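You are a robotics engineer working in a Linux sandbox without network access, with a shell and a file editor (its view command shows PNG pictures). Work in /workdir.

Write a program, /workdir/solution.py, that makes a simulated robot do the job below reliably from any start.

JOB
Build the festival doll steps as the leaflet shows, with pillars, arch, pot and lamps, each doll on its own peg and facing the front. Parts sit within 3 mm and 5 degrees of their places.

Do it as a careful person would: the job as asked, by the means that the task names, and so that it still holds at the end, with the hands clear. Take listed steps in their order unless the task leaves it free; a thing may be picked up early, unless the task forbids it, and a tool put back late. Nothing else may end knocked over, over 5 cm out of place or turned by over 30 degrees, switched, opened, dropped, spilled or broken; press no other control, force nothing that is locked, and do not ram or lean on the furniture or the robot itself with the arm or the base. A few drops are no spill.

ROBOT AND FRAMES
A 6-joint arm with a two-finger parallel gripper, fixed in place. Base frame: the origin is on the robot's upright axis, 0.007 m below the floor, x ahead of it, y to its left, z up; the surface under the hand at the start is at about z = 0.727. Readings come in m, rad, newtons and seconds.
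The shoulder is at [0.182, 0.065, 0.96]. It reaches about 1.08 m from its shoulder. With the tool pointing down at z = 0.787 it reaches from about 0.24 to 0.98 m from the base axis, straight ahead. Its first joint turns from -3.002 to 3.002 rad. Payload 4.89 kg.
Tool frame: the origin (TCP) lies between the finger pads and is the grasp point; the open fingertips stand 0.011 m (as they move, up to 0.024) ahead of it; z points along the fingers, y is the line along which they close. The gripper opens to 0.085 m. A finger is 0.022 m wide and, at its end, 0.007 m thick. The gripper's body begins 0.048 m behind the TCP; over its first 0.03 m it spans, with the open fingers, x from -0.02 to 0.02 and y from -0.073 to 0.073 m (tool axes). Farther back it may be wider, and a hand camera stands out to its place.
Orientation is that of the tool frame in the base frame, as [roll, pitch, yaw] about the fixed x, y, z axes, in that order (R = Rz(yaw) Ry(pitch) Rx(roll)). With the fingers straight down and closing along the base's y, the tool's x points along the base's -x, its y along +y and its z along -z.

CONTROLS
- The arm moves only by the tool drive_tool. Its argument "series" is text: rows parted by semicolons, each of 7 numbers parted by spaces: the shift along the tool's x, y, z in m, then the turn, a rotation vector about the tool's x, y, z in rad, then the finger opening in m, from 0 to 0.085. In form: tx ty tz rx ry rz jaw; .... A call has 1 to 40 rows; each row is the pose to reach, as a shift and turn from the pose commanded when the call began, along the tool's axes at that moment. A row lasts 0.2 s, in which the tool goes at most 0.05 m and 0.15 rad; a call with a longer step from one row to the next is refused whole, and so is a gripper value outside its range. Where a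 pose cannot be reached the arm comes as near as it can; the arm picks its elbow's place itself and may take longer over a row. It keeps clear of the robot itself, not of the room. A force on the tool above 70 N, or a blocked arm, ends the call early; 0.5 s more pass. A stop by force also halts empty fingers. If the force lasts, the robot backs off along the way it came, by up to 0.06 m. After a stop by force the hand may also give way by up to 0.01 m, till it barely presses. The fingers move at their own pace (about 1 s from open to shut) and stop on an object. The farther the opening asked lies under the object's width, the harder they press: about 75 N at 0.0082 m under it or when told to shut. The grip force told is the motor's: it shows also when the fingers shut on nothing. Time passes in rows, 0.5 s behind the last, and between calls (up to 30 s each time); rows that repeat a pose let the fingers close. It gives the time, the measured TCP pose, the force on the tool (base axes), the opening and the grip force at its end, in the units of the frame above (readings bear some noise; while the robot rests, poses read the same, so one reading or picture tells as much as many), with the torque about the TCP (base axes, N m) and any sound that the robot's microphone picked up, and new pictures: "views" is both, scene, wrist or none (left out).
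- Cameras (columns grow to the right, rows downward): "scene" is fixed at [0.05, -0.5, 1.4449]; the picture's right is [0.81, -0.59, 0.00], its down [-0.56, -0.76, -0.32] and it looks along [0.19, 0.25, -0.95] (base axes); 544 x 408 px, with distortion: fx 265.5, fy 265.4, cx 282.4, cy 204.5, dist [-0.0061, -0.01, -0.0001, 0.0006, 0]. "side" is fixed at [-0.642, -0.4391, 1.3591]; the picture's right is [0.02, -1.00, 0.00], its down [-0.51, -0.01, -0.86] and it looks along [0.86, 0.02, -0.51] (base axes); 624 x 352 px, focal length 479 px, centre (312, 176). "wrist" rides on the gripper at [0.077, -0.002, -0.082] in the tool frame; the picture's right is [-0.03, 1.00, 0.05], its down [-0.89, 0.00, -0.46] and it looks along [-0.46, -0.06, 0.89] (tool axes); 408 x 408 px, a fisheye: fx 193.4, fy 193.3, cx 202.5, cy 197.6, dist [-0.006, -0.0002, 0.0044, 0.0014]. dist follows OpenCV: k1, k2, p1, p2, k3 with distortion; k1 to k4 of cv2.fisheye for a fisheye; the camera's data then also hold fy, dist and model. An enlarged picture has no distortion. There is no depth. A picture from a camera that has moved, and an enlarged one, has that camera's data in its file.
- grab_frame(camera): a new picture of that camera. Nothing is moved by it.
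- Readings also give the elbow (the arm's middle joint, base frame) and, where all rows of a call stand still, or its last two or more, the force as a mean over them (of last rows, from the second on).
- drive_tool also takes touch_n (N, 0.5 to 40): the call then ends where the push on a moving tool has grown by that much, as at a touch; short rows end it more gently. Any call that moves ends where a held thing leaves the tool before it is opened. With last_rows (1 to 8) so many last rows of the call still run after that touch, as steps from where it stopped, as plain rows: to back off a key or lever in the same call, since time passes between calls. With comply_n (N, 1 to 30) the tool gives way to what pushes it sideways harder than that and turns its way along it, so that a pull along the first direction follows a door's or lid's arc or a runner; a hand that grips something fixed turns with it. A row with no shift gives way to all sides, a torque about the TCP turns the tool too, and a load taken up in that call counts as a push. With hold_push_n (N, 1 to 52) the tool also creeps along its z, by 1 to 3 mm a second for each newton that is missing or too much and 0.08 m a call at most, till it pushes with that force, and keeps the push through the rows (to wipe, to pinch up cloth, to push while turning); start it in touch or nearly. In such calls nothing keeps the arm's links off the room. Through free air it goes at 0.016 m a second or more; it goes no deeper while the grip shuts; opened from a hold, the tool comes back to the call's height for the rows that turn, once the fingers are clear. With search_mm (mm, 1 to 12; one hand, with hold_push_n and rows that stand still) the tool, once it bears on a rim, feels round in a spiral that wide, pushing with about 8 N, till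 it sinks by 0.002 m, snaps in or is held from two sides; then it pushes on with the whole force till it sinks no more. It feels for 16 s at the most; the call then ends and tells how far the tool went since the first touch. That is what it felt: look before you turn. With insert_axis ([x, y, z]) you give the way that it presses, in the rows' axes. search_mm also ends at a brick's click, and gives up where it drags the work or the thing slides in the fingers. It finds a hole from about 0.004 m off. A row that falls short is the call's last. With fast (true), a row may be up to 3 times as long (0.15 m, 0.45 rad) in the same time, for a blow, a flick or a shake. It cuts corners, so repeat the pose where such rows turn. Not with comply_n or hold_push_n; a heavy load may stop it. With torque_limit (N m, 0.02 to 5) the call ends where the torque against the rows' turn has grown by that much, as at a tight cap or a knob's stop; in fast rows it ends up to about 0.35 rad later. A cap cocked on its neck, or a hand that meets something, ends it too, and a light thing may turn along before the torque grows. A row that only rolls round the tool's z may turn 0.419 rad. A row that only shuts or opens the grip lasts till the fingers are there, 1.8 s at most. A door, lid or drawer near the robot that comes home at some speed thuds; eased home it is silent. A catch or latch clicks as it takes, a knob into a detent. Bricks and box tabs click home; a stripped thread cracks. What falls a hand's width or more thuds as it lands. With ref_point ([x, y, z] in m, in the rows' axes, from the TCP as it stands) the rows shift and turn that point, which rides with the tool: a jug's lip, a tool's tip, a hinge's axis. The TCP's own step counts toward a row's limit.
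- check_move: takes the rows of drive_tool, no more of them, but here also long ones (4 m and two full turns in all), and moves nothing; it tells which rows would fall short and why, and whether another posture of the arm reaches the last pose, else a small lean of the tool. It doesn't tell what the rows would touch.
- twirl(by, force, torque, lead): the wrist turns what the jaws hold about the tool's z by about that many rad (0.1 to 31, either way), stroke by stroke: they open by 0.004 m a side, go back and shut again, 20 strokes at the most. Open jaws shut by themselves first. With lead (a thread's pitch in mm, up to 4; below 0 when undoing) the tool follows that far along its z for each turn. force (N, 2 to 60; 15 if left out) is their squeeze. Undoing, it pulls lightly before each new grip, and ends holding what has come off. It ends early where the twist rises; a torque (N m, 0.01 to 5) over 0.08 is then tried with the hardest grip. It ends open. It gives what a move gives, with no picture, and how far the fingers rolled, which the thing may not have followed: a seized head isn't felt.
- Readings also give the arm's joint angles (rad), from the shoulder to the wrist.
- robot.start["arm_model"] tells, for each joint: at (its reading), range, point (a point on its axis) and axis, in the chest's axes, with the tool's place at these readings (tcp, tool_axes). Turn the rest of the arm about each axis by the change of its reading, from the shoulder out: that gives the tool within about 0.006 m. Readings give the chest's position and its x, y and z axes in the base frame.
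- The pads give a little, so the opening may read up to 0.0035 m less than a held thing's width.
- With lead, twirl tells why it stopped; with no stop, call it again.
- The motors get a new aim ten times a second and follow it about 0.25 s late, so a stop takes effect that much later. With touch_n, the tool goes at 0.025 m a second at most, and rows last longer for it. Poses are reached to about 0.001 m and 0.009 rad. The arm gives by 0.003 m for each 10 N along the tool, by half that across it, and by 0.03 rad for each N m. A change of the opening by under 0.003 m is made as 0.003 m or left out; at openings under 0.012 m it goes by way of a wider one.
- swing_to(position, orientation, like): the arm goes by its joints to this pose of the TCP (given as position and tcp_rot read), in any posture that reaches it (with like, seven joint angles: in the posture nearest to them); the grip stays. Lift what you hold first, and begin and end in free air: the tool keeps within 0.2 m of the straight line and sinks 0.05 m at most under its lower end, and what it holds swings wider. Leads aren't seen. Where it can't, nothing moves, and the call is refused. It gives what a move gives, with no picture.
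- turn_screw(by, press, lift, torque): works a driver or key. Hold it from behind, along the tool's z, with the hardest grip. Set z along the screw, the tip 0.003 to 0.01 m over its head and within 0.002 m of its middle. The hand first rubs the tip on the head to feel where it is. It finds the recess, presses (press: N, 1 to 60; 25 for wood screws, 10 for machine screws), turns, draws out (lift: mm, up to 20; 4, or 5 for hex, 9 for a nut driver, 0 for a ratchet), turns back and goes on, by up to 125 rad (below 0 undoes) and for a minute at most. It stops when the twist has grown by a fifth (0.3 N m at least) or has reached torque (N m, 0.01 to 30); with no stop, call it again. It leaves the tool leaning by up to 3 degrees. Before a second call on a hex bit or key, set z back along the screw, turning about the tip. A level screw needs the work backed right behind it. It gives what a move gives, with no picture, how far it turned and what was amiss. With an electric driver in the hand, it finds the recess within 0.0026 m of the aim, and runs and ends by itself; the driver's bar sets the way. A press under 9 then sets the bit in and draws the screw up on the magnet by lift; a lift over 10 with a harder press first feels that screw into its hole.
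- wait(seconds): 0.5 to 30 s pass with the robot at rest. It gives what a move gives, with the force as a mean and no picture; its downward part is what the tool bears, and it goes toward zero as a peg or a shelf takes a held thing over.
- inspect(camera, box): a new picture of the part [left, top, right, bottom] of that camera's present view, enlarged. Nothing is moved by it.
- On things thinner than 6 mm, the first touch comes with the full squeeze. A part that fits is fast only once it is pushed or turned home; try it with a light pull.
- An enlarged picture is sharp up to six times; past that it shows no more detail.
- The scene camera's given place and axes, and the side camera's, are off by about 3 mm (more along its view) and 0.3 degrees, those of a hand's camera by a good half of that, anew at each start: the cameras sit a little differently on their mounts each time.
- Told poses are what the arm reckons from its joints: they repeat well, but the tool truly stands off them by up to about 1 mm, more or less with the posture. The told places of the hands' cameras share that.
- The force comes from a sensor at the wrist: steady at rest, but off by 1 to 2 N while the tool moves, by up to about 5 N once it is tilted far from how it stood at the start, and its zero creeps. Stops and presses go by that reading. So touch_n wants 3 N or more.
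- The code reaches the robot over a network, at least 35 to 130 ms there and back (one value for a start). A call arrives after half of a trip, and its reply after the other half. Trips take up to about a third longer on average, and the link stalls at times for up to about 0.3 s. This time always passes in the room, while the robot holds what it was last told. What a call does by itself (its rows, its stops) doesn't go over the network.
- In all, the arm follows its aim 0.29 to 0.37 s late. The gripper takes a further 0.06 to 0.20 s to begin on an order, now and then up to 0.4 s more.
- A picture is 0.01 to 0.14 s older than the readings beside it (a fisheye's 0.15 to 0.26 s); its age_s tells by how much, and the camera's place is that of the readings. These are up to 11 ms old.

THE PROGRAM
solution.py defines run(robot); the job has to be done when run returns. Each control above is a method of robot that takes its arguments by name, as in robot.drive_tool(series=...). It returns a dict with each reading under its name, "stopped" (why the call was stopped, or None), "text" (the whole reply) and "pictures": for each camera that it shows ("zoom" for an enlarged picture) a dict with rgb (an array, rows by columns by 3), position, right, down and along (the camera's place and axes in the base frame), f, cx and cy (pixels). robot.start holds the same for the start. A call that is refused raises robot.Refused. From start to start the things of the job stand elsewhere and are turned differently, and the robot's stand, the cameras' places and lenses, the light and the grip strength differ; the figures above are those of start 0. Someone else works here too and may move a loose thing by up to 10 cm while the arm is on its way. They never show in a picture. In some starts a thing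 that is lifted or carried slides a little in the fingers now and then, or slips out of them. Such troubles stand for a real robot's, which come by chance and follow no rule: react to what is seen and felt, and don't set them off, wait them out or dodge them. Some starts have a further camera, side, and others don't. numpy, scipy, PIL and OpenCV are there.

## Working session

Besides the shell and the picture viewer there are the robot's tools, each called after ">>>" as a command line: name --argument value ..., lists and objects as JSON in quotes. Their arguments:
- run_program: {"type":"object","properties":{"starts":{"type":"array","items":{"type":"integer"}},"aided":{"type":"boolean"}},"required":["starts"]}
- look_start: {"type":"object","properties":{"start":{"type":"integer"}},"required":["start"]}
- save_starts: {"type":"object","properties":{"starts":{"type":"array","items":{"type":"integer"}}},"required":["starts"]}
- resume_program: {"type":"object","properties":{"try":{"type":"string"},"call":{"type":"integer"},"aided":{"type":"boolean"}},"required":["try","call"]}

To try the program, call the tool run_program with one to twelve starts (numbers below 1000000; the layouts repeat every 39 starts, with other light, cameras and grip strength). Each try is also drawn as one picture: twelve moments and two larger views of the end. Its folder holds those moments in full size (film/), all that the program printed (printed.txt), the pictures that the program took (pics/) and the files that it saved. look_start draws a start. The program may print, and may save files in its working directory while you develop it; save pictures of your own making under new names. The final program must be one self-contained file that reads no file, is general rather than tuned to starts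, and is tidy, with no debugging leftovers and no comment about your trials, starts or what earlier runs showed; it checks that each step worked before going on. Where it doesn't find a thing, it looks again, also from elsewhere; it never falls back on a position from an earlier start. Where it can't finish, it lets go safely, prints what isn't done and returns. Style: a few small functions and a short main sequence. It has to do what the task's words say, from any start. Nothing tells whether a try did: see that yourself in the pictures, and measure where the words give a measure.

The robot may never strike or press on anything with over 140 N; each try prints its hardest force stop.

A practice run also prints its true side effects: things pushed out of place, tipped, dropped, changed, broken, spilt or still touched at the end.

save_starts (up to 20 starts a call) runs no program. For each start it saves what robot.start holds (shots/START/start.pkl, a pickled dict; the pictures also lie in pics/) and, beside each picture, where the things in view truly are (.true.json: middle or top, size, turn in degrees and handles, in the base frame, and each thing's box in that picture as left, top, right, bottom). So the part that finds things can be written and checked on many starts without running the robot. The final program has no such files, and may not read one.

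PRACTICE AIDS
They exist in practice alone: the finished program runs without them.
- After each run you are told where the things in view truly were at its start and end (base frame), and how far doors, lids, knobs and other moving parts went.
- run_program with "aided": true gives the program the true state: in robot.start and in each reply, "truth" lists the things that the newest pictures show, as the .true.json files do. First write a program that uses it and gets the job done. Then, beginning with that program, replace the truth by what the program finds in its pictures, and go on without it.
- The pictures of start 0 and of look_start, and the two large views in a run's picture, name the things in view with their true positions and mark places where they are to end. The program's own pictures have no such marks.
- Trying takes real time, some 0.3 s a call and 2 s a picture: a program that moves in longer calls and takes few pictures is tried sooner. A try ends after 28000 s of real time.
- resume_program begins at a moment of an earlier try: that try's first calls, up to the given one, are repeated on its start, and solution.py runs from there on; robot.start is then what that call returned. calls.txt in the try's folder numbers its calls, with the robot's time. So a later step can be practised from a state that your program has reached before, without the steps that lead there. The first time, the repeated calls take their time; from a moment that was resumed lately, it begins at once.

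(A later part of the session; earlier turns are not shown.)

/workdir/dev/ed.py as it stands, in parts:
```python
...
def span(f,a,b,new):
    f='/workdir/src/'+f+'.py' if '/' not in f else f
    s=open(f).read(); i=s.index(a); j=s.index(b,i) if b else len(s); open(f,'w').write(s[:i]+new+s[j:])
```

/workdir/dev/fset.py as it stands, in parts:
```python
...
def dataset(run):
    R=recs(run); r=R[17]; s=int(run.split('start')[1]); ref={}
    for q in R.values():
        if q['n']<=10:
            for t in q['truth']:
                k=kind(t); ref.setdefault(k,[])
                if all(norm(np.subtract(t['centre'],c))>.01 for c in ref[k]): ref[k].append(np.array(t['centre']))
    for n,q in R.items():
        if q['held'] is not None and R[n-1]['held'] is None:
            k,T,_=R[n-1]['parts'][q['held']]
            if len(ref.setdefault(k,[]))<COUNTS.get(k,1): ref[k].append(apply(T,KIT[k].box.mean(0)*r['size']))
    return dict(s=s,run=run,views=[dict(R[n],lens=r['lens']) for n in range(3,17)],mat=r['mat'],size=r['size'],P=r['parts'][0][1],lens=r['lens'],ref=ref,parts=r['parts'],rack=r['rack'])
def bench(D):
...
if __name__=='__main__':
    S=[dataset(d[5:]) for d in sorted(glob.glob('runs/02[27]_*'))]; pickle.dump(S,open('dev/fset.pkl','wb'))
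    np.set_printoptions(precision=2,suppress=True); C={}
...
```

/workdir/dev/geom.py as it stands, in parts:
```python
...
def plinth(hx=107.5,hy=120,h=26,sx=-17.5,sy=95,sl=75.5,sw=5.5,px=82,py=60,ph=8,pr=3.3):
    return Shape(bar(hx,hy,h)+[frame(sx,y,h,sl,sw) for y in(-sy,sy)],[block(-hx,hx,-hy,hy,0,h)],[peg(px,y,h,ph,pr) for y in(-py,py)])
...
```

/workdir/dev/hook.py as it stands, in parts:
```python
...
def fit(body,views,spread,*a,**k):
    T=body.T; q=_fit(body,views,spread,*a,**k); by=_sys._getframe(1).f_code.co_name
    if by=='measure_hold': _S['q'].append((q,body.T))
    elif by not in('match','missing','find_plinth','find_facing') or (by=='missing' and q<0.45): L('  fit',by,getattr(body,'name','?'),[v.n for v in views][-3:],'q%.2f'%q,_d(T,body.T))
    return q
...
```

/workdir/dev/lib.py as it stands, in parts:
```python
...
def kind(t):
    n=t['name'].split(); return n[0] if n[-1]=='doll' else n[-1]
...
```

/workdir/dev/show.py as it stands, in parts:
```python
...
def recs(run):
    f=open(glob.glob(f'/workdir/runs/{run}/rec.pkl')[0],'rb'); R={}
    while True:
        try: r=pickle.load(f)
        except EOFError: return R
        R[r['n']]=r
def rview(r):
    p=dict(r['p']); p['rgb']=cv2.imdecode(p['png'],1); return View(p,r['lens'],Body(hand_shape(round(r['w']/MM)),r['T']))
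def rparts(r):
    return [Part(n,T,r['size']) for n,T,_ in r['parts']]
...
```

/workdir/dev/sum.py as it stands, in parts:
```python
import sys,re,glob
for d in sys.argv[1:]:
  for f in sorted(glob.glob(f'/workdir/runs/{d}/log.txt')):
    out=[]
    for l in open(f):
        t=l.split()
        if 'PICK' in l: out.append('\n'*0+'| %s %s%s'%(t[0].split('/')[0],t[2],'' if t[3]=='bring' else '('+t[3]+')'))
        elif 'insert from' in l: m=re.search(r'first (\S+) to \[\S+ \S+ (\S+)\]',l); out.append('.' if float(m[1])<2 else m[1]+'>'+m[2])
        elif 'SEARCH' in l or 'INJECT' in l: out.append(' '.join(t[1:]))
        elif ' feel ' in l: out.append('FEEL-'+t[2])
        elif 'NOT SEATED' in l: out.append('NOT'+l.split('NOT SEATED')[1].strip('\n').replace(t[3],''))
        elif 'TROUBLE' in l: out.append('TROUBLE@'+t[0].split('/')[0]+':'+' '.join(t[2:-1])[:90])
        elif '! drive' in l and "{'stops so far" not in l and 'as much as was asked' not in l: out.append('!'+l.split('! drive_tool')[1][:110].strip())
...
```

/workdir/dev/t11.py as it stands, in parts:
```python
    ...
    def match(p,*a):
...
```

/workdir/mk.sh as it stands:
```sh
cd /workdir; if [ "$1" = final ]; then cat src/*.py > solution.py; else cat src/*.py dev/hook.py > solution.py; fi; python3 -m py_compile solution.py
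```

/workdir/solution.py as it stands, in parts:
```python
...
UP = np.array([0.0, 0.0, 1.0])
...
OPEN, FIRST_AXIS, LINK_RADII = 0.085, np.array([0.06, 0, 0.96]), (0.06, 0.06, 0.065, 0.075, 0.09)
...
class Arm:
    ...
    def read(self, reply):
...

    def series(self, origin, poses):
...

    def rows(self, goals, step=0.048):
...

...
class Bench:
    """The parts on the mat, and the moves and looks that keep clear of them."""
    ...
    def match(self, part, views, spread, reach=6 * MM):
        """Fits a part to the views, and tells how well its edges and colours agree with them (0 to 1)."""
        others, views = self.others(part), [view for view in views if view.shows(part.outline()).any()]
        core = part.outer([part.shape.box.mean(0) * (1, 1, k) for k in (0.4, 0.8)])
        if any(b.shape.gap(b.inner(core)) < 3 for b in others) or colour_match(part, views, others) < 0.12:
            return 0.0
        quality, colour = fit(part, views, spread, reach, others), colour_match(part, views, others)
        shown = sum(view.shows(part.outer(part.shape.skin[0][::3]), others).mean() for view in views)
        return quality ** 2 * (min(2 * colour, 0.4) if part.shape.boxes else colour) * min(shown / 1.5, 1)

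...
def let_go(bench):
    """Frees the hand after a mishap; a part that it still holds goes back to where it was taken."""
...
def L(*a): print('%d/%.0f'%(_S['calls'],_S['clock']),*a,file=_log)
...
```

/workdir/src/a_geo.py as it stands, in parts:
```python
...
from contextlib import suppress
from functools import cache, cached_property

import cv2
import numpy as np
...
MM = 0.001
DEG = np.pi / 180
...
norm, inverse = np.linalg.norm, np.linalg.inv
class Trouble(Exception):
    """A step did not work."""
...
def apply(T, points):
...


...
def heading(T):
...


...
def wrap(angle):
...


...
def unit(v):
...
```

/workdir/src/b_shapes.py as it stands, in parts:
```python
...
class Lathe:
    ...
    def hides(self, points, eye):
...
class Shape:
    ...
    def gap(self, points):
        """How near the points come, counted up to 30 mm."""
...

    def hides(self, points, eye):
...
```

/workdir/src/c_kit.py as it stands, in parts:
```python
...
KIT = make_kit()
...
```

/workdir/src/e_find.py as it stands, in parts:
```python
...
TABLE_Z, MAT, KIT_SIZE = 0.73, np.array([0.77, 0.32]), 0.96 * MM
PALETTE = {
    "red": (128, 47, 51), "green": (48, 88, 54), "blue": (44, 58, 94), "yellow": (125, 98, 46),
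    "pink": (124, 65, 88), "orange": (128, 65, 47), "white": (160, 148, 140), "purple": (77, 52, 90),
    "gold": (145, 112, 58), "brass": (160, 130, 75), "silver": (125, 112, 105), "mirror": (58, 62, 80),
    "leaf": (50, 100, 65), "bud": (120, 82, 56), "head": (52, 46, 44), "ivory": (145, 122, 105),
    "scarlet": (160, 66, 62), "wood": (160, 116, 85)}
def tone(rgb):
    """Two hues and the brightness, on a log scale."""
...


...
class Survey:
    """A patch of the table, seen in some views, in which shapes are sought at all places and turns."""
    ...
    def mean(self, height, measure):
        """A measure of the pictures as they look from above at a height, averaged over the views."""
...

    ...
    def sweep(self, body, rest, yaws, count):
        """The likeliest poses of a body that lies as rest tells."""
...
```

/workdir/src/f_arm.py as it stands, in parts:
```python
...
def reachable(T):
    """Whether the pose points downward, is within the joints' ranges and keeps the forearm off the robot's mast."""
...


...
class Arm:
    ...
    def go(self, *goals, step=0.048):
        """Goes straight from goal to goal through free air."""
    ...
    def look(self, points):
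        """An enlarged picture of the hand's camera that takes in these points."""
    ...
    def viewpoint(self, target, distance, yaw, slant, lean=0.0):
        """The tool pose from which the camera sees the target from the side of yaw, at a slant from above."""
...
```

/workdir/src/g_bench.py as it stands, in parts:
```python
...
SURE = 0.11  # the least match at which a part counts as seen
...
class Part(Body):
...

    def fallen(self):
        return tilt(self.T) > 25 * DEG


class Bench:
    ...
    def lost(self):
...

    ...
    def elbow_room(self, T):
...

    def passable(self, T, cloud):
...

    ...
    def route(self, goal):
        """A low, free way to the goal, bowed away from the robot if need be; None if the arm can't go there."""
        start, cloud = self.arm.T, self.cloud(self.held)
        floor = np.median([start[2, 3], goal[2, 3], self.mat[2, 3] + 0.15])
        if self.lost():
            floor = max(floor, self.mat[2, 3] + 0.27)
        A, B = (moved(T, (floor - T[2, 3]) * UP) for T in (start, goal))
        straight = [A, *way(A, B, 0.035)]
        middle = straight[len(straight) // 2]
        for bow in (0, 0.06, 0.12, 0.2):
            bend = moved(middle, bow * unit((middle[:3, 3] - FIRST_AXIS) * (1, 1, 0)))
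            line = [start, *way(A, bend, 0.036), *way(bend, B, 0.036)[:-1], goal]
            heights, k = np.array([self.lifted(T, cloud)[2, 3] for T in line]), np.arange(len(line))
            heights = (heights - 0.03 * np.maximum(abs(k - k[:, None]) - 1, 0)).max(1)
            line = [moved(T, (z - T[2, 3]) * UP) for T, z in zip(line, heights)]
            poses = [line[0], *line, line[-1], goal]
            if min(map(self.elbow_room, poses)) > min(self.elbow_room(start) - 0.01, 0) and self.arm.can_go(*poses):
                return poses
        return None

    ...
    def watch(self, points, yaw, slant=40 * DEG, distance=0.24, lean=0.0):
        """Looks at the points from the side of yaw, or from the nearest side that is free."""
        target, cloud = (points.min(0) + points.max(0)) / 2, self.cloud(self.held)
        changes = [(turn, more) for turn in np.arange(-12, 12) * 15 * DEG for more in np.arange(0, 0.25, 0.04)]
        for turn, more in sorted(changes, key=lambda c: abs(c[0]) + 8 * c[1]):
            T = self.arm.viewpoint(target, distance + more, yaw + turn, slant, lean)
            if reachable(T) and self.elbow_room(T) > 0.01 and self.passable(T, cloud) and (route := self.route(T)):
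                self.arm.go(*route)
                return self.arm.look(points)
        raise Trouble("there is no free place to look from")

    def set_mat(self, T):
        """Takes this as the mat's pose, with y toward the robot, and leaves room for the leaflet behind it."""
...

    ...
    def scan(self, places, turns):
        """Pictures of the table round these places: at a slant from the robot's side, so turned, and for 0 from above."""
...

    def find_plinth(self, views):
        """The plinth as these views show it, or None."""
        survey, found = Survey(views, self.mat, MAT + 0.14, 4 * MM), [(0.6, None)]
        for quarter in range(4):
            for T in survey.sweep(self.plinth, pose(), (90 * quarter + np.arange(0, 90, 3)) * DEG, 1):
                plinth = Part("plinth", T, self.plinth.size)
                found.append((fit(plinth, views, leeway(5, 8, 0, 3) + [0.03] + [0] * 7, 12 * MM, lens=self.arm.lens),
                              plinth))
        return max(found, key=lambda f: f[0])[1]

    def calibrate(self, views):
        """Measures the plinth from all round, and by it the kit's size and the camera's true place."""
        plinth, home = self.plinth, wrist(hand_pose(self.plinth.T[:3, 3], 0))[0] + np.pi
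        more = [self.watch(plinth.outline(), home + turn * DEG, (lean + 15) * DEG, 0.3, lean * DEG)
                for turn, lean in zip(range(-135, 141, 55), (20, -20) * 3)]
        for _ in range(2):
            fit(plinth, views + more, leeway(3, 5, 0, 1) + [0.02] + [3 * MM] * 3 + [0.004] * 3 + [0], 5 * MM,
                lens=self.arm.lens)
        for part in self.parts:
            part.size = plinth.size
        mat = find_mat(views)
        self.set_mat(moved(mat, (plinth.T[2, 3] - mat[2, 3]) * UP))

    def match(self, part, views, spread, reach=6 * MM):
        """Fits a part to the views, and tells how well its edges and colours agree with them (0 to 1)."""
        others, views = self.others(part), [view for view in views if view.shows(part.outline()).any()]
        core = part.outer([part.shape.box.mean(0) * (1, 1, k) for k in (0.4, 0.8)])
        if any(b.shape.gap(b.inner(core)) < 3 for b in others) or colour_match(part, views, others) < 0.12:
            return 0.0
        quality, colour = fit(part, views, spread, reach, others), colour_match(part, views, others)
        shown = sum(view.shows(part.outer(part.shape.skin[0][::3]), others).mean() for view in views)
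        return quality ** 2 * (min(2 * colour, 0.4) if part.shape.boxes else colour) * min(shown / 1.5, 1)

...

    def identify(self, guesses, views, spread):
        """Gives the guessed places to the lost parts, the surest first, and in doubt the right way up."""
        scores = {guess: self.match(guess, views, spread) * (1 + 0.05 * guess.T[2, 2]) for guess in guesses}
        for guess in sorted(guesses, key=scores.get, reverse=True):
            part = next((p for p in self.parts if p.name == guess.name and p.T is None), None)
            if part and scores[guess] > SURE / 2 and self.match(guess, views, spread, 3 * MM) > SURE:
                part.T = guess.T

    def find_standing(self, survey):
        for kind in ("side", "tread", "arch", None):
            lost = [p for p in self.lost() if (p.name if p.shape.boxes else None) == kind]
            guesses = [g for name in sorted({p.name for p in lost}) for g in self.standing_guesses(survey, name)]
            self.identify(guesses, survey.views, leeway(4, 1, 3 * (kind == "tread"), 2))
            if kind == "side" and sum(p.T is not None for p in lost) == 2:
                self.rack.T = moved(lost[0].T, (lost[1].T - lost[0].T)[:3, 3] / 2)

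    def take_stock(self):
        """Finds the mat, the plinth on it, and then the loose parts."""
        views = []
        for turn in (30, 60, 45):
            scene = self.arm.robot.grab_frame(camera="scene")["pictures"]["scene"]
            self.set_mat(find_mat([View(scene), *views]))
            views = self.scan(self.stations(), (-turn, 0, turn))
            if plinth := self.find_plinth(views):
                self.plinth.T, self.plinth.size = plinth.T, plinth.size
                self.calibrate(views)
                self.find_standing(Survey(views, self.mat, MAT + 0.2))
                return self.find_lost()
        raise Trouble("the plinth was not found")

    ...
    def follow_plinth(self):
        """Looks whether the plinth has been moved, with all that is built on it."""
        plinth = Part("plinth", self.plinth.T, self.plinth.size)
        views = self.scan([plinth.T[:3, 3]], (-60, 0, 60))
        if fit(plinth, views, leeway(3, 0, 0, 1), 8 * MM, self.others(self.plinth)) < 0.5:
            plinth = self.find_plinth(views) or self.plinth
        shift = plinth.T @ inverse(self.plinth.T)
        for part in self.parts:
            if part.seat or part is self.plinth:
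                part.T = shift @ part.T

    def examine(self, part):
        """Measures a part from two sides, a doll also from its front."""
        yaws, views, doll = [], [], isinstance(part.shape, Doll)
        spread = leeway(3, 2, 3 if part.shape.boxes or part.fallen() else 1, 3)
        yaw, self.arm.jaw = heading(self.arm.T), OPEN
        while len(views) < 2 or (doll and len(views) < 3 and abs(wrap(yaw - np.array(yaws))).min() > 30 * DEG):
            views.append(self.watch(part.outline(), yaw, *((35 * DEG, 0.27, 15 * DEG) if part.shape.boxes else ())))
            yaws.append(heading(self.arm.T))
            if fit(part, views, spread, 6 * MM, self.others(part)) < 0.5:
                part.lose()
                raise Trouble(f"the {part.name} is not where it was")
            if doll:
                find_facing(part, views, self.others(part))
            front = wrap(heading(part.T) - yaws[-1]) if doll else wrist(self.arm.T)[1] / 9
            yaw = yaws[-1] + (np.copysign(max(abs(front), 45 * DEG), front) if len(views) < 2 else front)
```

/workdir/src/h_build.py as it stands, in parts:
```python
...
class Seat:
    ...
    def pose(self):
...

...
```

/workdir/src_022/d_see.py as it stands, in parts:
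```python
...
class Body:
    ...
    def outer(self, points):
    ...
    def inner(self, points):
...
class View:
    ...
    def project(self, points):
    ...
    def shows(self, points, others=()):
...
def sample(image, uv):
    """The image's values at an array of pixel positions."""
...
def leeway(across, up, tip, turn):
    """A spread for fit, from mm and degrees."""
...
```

```bash
cd /workdir; python3 dev/sum.py '028*' | cut -c1-1200; grep -n "TROUBLE" runs/028_start141/log.txt | head -8; python3 -m dev.show 028_start129 3r 4r 5r 6r 7r 8r 9r 10r 11r 12r 13r 14r
```

```text
== 028_start127 | 64 side . | 94 side . | 125 tread . | 155 tread slid[-0.2 -0.5 -0.2][8.7 -0.3 -1.4] . | 187 tread slid[-0.4 -0.3 3.0][0.1 -0.4 -0.3] . | 218 pot . | 254 red . | 286 green . | 317 pillar . | 348 pillar . | 378 arch . | 408 pink . | 443 blue 3.3>3.3 slid[0.7 0.2 3.0][-0.1 -0.2 0.0] | 475 yellow . | 506 orange . | 540 white . | 572 purple . | 604 lamp . | 635 lamp .
== 028_start129 TROUBLE@111:the plinth was not found
== 028_start137 | 64 side . | 95 side 10.1>0.3 | 130 tread 7.9>7.5 . | 170 tread . | 200 tread . | 231 pot . | 264 red . | 294 green . | 328 pillar . | 360 pillar . | 390 arch . | 420 pink . | 453 blue . | 484 yellow . | 515 orange . | 546 white . | 579 purple . | 610 lamp 6.8>0.6 | 642 lamp .
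== 028_start140 SEARCH [21] pink? SEARCH [26] pink? SEARCH [31] pink? SEARCH [36] pink[0.597 0.025 0.765] tilt 4 m0.11 | 128 side . | 161 side . | 193 tread FEEL-pick . | 226 tread . | 257 tread . | 288 pot . | 320 red . | 352 green . | 382 pillar . | 414 pillar . | 444 arch . | 476 pink 6.1>-0.9 | 507 blue . | 538 yellow . | 569 orange slid[1.9 0.9 -0.7][-0.9 3.6 -0.1] 10.7>3.1 10.1>3.3 3.4>3.3 10.9>10.8 11.1>10.9 10.8>3.3 10.9>10.9 9.8>3.3 10.9>3.5 11.1>10.8 TROUBLE@662:the orange does not go home FEEL-set_down | 691 orange 2.2>2.2 | 726 white . | 756 purple . | 789 lamp . | 822 lamp .
== 028_start141 | 64 side . | 94 side . | 124 tread . | 154 tread . | 188 tread . | 219 pot . | 251 red . | 283 green . | 315 pillar . | 347 pillar . | 382 arch . | 412 pink . | 460 blue(turn_aside) FEEL-set_down | 482 blue . | 515 yellow . | 551 orange TROUBLE@559:the orange is not in the fingers TROUBLE@576:the orange is not where it was TROUBLE@580:there is no free place to look from TROUBLE@580:there is no free place to look from TROUBLE@580:there is no free place to look from TROUBLE@580:there is no free place to look from TROUBLE@580:there is no free place to look from TROUBLE@580:there is no free place to look from TROUBLE@580:there is no free place to look from TROUBLE@580:there is no free place to look from TROUBLE@580:there is no free place to look from TROUBLE@580:there is no free place to look from TROUBLE@580:there is no free place to look from TROUBLE@584:there is no free place to look from TROUBLE@584:there is no free place to look from TROUBLE@584:there is no free place to look from TROUBLE@584:there is no free place to look from TROUBLE@584:there is no free place to look from TROUBLE@584:there is no free place to look from TROUBLE@584:there is no free place to look
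== 028_start48 | 64 side slid[-0.6 -2.9 4.9][1.9 -0.1 -0.3] . | 97 side slid[0.1 1.0 6.0][-0.3 0.2 -0.2] . | 129 tread . | 161 tread . | 193 tread FEEL-pick . | 224 pot . | 257 red . | 288 green . | 318 pillar . | 352 pillar slid[0.0 0.1 2.7][0.1 0.1 -0.0] . | 383 arch slid[-0.0 -0.1 3.2][0.1 -0.0 -0.4] . | 413 pink . | 444 blue . | 477 yellow . | 511 orange 7.0>1.2 | 544 white . TROUBLE@575:the purple is not where it was SEARCH [135] purple[0.668 -0.131 0.744] tilt 1 m0.27 | 614 purple . | 644 lamp . | 677 lamp 3.7>1.5
212:559/908 TROUBLE the orange is not in the fingers pick<pick<bring<put<put_row
215:576/935 TROUBLE the orange is not where it was examine<bring<put<put_row<build
216:580/940 TROUBLE there is no free place to look from watch<scan<search<find_lost<bring
217:580/940 TROUBLE there is no free place to look from watch<scan<search<find_lost<bring
218:580/940 TROUBLE there is no free place to look from watch<scan<search<find_lost<bring
219:580/940 TROUBLE there is no free place to look from watch<scan<search<find_lost<bring
220:580/940 TROUBLE there is no free place to look from watch<scan<search<find_lost<bring
221:580/940 TROUBLE there is no free place to look from watch<scan<search<find_lost<bring
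```

View /workdir/v/a.png

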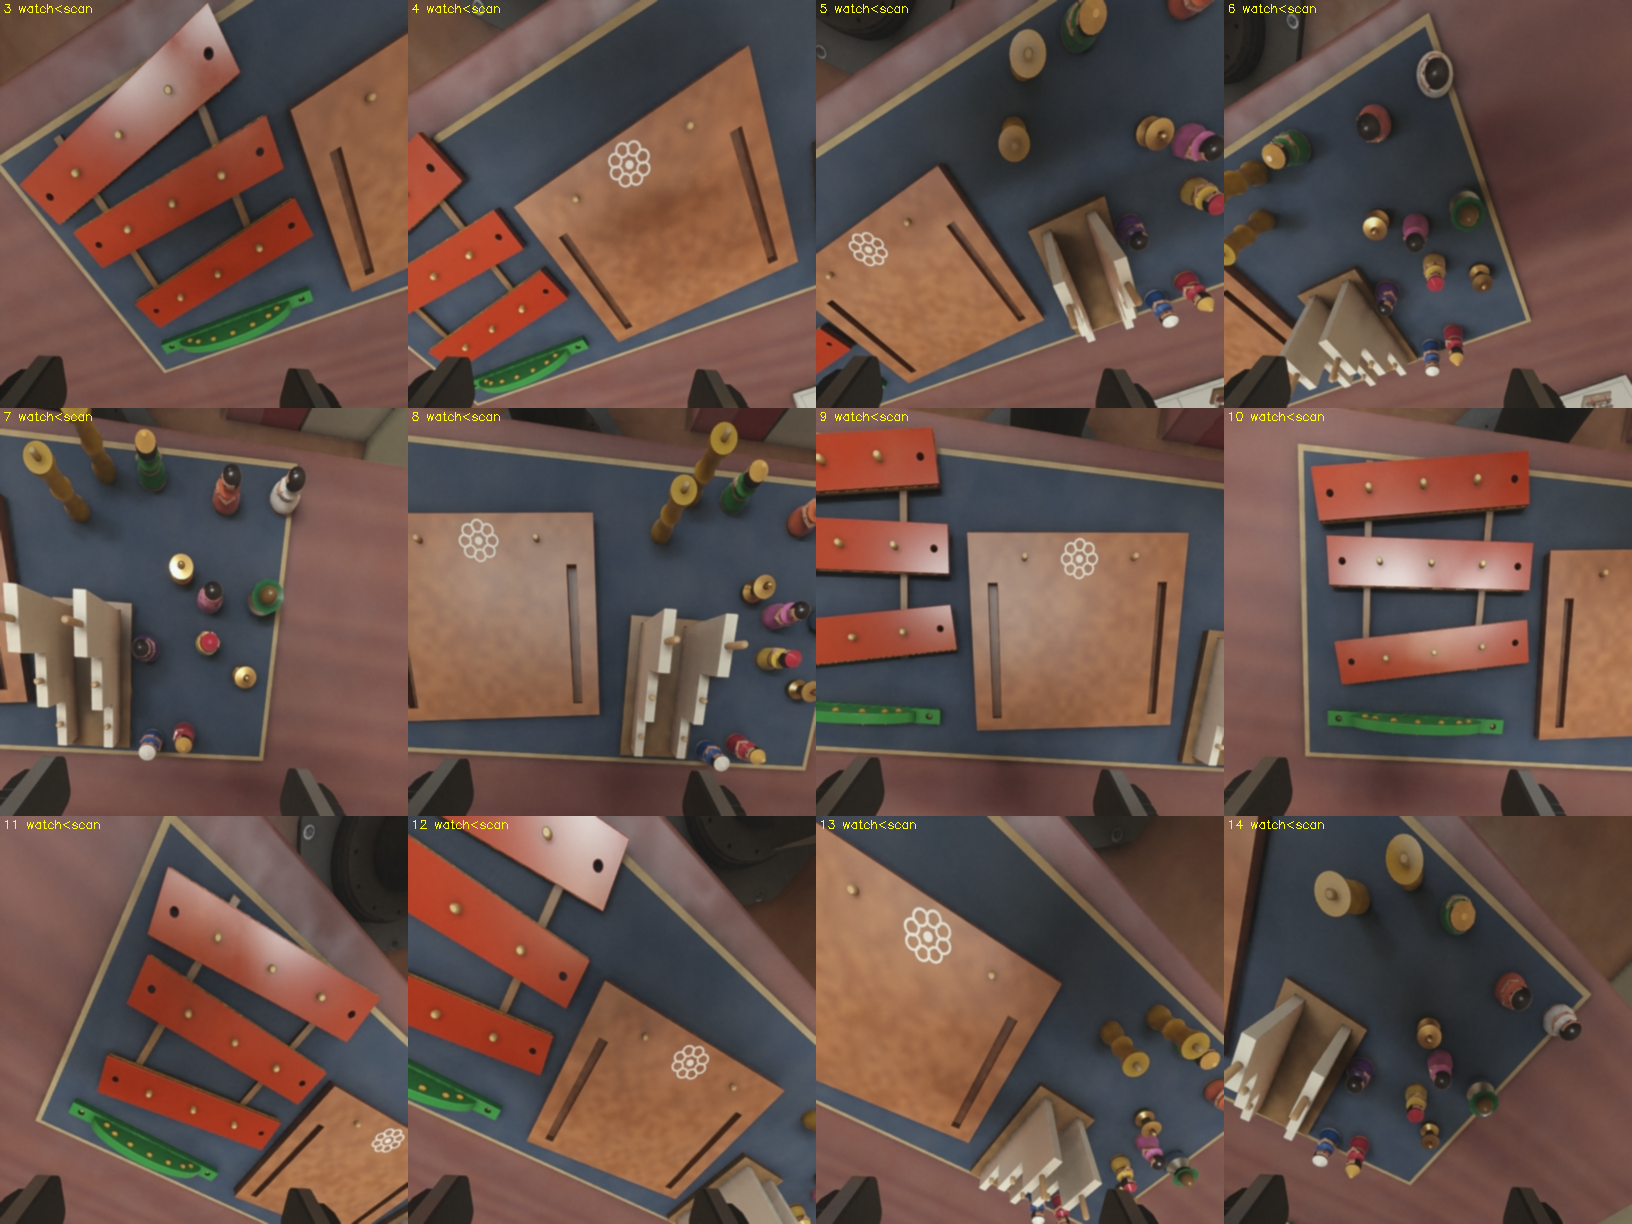

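```bash
cd /workdir && cat > dev/t14.py <<'E'
from dev.t10 import *
for run in sys.argv[1:]:
  for d in sorted(glob.glob('runs/'+run)):
    R=recs(d[5:]); b=mk(int(d.split('start')[1])); b.set_mat(R[3]['mat']); V=[rview(R[n]) for n in range(3,15) if 'scan' in R[n]['by']]
    t=[t for n in range(3,11) for t in R[n]['truth'] if kind(t)=='plinth'][0]; o=[]
    survey=Survey(V,b.mat,MAT+.14,4*MM)
    for q in range(4):
        for k,T in enumerate(survey.sweep(b.plinth,pose(),(90*q+np.arange(0,90,3))*DEG,2)):
            p=Part('plinth',T); b.arm.lens[:]=0; s=fit(p,V,leeway(5,8,0,3)+[.03]+[0]*7,12*MM,lens=b.arm.lens)
            if s>.45: o.append('%d:%d/%d q%.2f'%(k,norm(T[:2,3]-t['centre'][:2])/MM,wrap(heading(T)-(t['yaw']-90)*DEG)/DEG,s))
    print(d[5:],'z%.3f'%t['foot_top_z'][0],'size%.2f'%(t['size'][0]/.24),*o)
E
./py dev/t14.py '028*'; python3 -m dev.show 028_start140 5r 6r 7r 8r 13r 14r 31n 33n
```

```text
028_start127 z0.737 size0.95 0:1/1 q0.70 0:1/-179 q0.61
028_start129 z0.736 size0.99 0:6/0 q0.59 0:6/179 q0.52 1:5/179 q0.52
028_start137 z0.730 size0.96 0:4/0 q0.65 1:4/5 q0.65 0:4/179 q0.56
028_start140 z0.737 size0.96 0:6/-3 q0.75 0:3/0 q0.75 0:6/176 q0.65 1:35/176 q0.56 0:6/-179 q0.65 1:36/-179 q0.56
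028_start141 z0.720 size0.98 0:2/1 q0.82 0:16/91 q0.47 0:2/-179 q0.71 1:39/-179 q0.53 0:16/-89 q0.48
028_start48 z0.720 size0.94 0:17/-91 q0.48 0:1/1 q0.80 0:17/88 q0.49 0:1/-179 q0.69 1:21/178 q0.59
```

View /workdir/v/a.png

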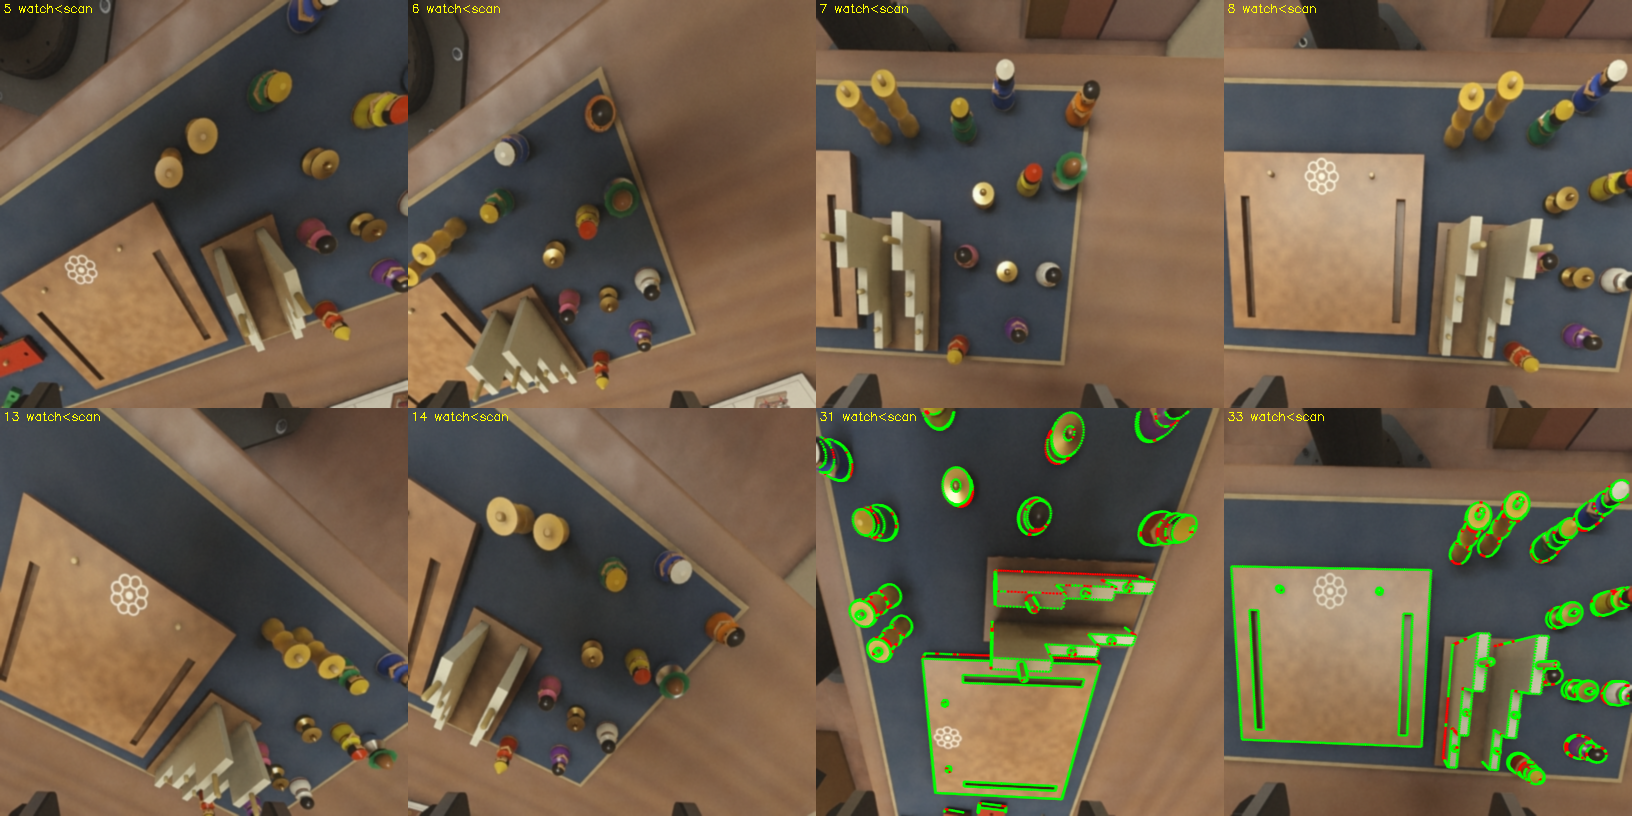

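```bash
cd /workdir && cat > dev/t15.py <<'E'
from dev.t10 import *
N=['red','orange','pink','purple','yellow','white','side','plinth']; O={}
for d in sorted(glob.glob('runs/02[278]_*')):
    R=recs(d[5:]); n0=next((n for n,r in R.items() if 'examine' in r['by']),None)
    if not n0: continue
    r=R[n0]; P=[p for p in rparts(r) if p.T is not None]; V=[rview(dict(R[n],lens=r['lens'])) for n in range(3,15) if 'scan' in R[n]['by']]; o={}
    for p in P:
        pts,nor,nm=p.shape.skin; c=[]
        for v in V:
            e=p.inner(v.eye); s=((unit(e-pts)*nor).sum(1)>.3)&(nm==p.shape.colour)&~p.shape.hides(pts,e)&v.shows(p.outer(pts),[q for q in P if q is not p])
            if s.any(): c.append(tone(sample(v.rgb,v.project(p.outer(pts[s])))))
        if c: o[p.name]=np.median(np.vstack(c),0)
    if '028_start140' in d: o['pink'],o['orange']=o['orange'],o['pink']
    O[d[5:]]=o
pickle.dump(O,open('dev/tones.pkl','wb'))
np.set_printoptions(precision=2,suppress=True)
O={k:o for k,o in O.items() if all(n in o for n in N)}
A=np.array([[o[n] for n in N] for o in O.values()]); M=np.median(A,0); D=A-M
for i,n in enumerate(N): print(n,M[i],'pal',tone(PALETTE[KIT[n].colour]),'sd',D[:,i].std(0),'after side',(D[:,i]-D[:,6]).std(0),'140',D[list(O).index('028_start140'),i])
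print('pink-orange',np.sort((A[:,2]-A[:,1])[:,1])[:5],'pink-purple',np.sort((A[:,2]-A[:,3])@[1,-1,0])[:5])
E
./py dev/t15.py
```

```text
red [0.64 0.   4.7 ] pal [0.86 0.07 4.94] sd [0.07 0.13 0.16] after side [0.06 0.1  0.17] 140 [-0.03 -0.43  0.15]
orange [ 0.52 -0.24  4.7 ] pal [ 0.6  -0.27  4.94] sd [0.06 0.13 0.14] after side [0.06 0.1  0.14] 140 [-0.   -0.45  0.18]
pink [0.52 0.2  4.84] pal [0.57 0.26 4.91] sd [0.06 0.08 0.15] after side [0.06 0.08 0.14] 140 [ 0.01 -0.21 -0.05]
purple [0.31 0.26 4.56] pal [0.33 0.47 4.62] sd [0.07 0.1  0.19] after side [0.08 0.11 0.2 ] 140 [ 0.04 -0.    0.12]
yellow [ 0.21 -0.57  4.86] pal [ 0.22 -0.64  4.92] sd [0.05 0.13 0.18] after side [0.04 0.11 0.16] 140 [-0.05 -0.27 -0.01]
white [ 0.12 -0.05  4.89] pal [ 0.07 -0.05  5.15] sd [0.05 0.06 0.14] after side [0.04 0.06 0.13] 140 [-0.04 -0.1   0.17]
side [ 0.18 -0.16  4.95] pal [ 0.16 -0.14  5.06] sd [0.05 0.08 0.1 ] after side [0. 0. 0.] 140 [-0.04 -0.16 -0.05]
plinth [ 0.31 -0.22  5.15] pal [ 0.3  -0.28  5.15] sd [0.06 0.08 0.08] after side [0.04 0.09 0.08] 140 [-0.05 -0.13  0.07]
pink-orange [0.25 0.3  0.32 0.32 0.33] pink-purple [0.15 0.15 0.16 0.17 0.18]
```

```bash
cd /workdir && cat > /tmp/e4.py <<'E'
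from dev.ed import *
G,H,A='g_bench','h_build','f_arm'
sub(G,"        if self.lost():\n            floor","        if self.held and self.lost():\n            floor")
sub(G,"min(self.elbow_room(start) - 0.01, 0)","min(self.elbow_room(line[0]) - 0.01, 0)")
sub(G,'''    def fallen(self):''','''    def overlaps(self, body):
        core = self.outer([self.shape.box.mean(0) * (1, 1, k) for k in (0.4, 0.8)])
        return body.shape.gap(body.inner(core)) < 1

    def fallen(self):''')
sub(G,'''        core = part.outer([part.shape.box.mean(0) * (1, 1, k) for k in (0.4, 0.8)])
        if any(b.shape.gap(b.inner(core)) < 3 for b in others) or''','''        if any(map(part.overlaps, others)) or''')
span(G,'    def identify(','    def find_standing(','''    def identify(self, guesses, views, spread):
        """Shares the guessed places out among the lost parts, so that all together they match best."""
        scores = {guess: self.match(guess, views, spread) * (1 + 0.05 * guess.T[2, 2]) for guess in guesses}
        guesses, places = sorted((g for g in guesses if scores[g] > SURE / 2), key=scores.get, reverse=True), {}
        for guess in guesses:
            places.setdefault(next(filter(guess.overlaps, places), guess), {}).setdefault(guess.name, guess)
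        table = [[rivals.get(part.name) for rivals in places.values()] for part in self.lost()] or [[]]
        pairs = linear_sum_assignment([[scores.get(guess, 0) ** 0.5 for guess in row] for row in table], maximize=True)
        chosen = [table[i][j] for i, j in zip(*pairs)]
        for guess in sorted(guesses, key=lambda g: g not in chosen):
            part = next((p for p in self.lost() if p.name == guess.name), None)
            if part and self.match(guess, views, spread, 3 * MM) > SURE:
                part.T = guess.T

''')
span(G,'    def find_plinth(','    def calibrate(','''    def plinth_guesses(self, views):
        survey = Survey(views, self.mat, MAT + 0.14, 4 * MM)
        return [Part("plinth", T, self.plinth.size) for yaw in range(0, 360, 90)
                for T in survey.sweep(self.plinth, pose(), np.arange(yaw, yaw + 90, 3) * DEG, 2)]

''')
span(G,'            if plinth := self.find_plinth','                self.plinth.T, self.plinth.size =','''            quality, plinth = max(((fit(g, views, leeway(5, 8, 0, 3) + [0.03] + [0] * 7, 12 * MM, lens=self.arm.lens), g)
                                   for g in self.plinth_guesses(views)), key=lambda f: f[0], default=(0, None))
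            if quality > 0.42:
''')
span(G,'''        plinth = Part("plinth", self.plinth.T, self.plinth.size)''','    def examine(','''        views, built = self.scan([self.plinth.T[:3, 3]], (-60, 0, 60)), [p for p in self.parts if p.seat]
        back = inverse(self.plinth.T)
        for guess in (Part("plinth", self.plinth.T, self.plinth.size), *self.plinth_guesses(views)):
            on_it = [Part(p.name, guess.T @ back @ p.T, p.size) for p in built]
            if fit(guess, views, leeway(3, 0, 0, 1), 8 * MM, on_it) > 0.65:
                for part in (self.plinth, *built):
                    part.T = guess.T @ back @ part.T
                return

''')
span(G,'        for turn, more in sorted(changes','        raise Trouble("there is no free place','''        poses = (self.arm.viewpoint(target, distance + more, yaw + turn, slant, lean)
                 for turn, more in sorted(changes, key=lambda c: abs(c[0]) + 8 * c[1]))
        for T in islice((T for T in poses if reachable(T) and self.elbow_room(T) > 0.01 and self.passable(T, cloud)), 20):
            if route := self.route(T):
                self.arm.go(*route)
                return self.arm.look(points)
''')
sub('a_geo',"cached_property\n","cached_property\nfrom itertools import islice\n")
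sub('dev/hook.py',"'find_plinth','find_facing'","'take_stock','find_facing'")
sub('dev/fset.py',"R=recs(run); r=R[17];","R=recs(run); n0=next(n for n in R if 'examine' in R[n]['by']); r=R[n0];")
sub('dev/fset.py',"    return dict(s=s,","    if run=='028_start140': ref['pink']=[c for n,T,_ in r['parts'] if n=='orange' for c in [apply(T,KIT['pink'].box.mean(0)*r['size'])]]\n    return dict(s=s,")
sub('dev/fset.py',"for d in sorted(glob.glob('runs/02[27]_*'))]; pickle.dump(S,open('dev/fset.pkl','wb'))","for d in sorted(glob.glob('runs/02[278]_*')) if '028_start129' not in d]; pickle.dump(S,open('dev/fset.pkl','wb')); sys.exit()")
E
./py /tmp/e4.py && sh mk.sh && ./py dev/fset.py && time OMP_NUM_THREADS=1 ./py dev/t11.py dev/fset.pkl 0
```

```text
multiprocessing.pool.RemoteTraceback: 
"""
Traceback (most recent call last):
  File "/workdir/dev/t11.py", line 11, in one
    b.match=match; b.find_standing(V); t=time.time()-t
                   ~~~~~~~~~~~~~~~^^^
  File "/workdir/src/g_bench.py", line 172, in find_standing
    guesses = [g for name in sorted({p.name for p in lost}) for g in self.standing_guesses(survey, name)]
                                                                     ~~~~~~~~~~~~~~~~~~~~~^^^^^^^^^^^^^^
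  File "/workdir/src/g_bench.py", line 153, in standing_guesses
    return [Part(name, T, part.size) for rest in rests for T in survey.sweep(part, rest, yaws, 30 if name == "side" else 12)]
                                                                ^^^^^^^^^^^^
AttributeError: 'list' object has no attribute 'sweep'
"""

The above exception was the direct cause of the following exception:

Traceback (most recent call last):
  File "/workdir/dev/t11.py", line 18, in <module>
    with Pool(2) as p: O=p.map(one,S)
                         ~~~~~^^^^^^^
AttributeError: 'list' object has no attribute 'sweep'

real	0m1.648s
user	0m1.316s
sys	0m0.430s
```

```bash
cd /workdir && sed -i 's/b.find_standing(V)/b.find_standing(Survey(V,b.mat,MAT+.2))/' dev/t11.py && (OMP_NUM_THREADS=1 ./py dev/t11.py dev/fset.pkl 0 2>&1 | tail -6)
```

```text
Still running in the background as job /tmp/bash_jobs.1000/48e34d60cf8d (pid 6756).
```

```bash
J=/tmp/bash_jobs.1000/48e34d60cf8d; for i in $(seq 100); do [ -f $J/rc ] && break; sleep 5; done; cat $J/rc $J/stdout
```

```text
0
[('022_start100', ['pot'], []), ('027_start129', ['purple'], []), ('027_start135', ['lamp'], [])] 40s
0 q true 0.56purple 0.56purple 0.56purple 0.57purple 0.58purple | false 0.48white 0.41white 0.41white 0.38white 0.36white
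0 match true 0.12red 0.14green 0.14green 0.14green 0.14yellow | false 0.09white 0.07white 0.07white 0.07white 0.06white
1 q true 0.67tread 0.67tread 0.69tread 0.70tread 0.70tread | false 0.62side 0.60side 0.56tread 0.56side 0.55side
1 match true 0.18tread 0.18tread 0.19tread 0.19tread 0.20side | false 0.15side 0.14side 0.13tread 0.13side 0.12side
```

```bash
cd /workdir && cat > /tmp/e5.py <<'E'
from dev.ed import *
sub('g_bench',"min(2 * colour, 0.4)","min(1.35 * colour, 0.27)")
E
./py /tmp/e5.py; cat > dev/drop.py <<'E'
# ---- development: injected drops
import random as _rn
_PD=dict(side=.2,tread=.1,arch=.15); _tr=Bench.travel
def _ntr(s,goal):
    p=s.held
    if p and _sys._getframe(1).f_code.co_name=='insert' and not hasattr(p,'tried'):
        p.tried=1
        if _rn.random()<_PD.get(p.name,.4):
            a=s.arm; rows=a.rows(s.route(goal)); k=_rn.randint(3,min(len(rows)-1,36)); rows+=[rows[-1]]*3; j=a.jaw
            A=a.series(a.T,rows[:k+3]).split(';'); a.jaw=min(a.width+.012,OPEN); B=a.series(a.T,rows[:k+3]).split(';')
            a.read(a.robot.drive_tool(series=';'.join(A[:k]+B[k:]))); a.jaw=j
            L('INJECT',p.name,'%d/%d'%(k,len(rows)-3)); raise Trouble('slip')
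    _tr(s,goal)
Bench.travel=_ntr
_br=bring
def bring(b,p,seat,*a):
    try: return _br(b,p,seat,*a)
    except Trouble as t:
        if p.name in('side','tread','pillar'): raise
        print('GIVEN UP',t); let_go(b); p.seat=seat
        if p.T is None: p.T=pose((2,2,0))
def check(b): pass
E
cat >> mk.sh <<'E'
if [ "$1" = drop ]; then cat dev/drop.py >> solution.py; python3 -m py_compile solution.py; fi
E
sh mk.sh drop; tail -3 solution.py
```

```text
        print('GIVEN UP',t); let_go(b); p.seat=seat
        if p.T is None: p.T=pose((2,2,0))
def check(b): pass
```

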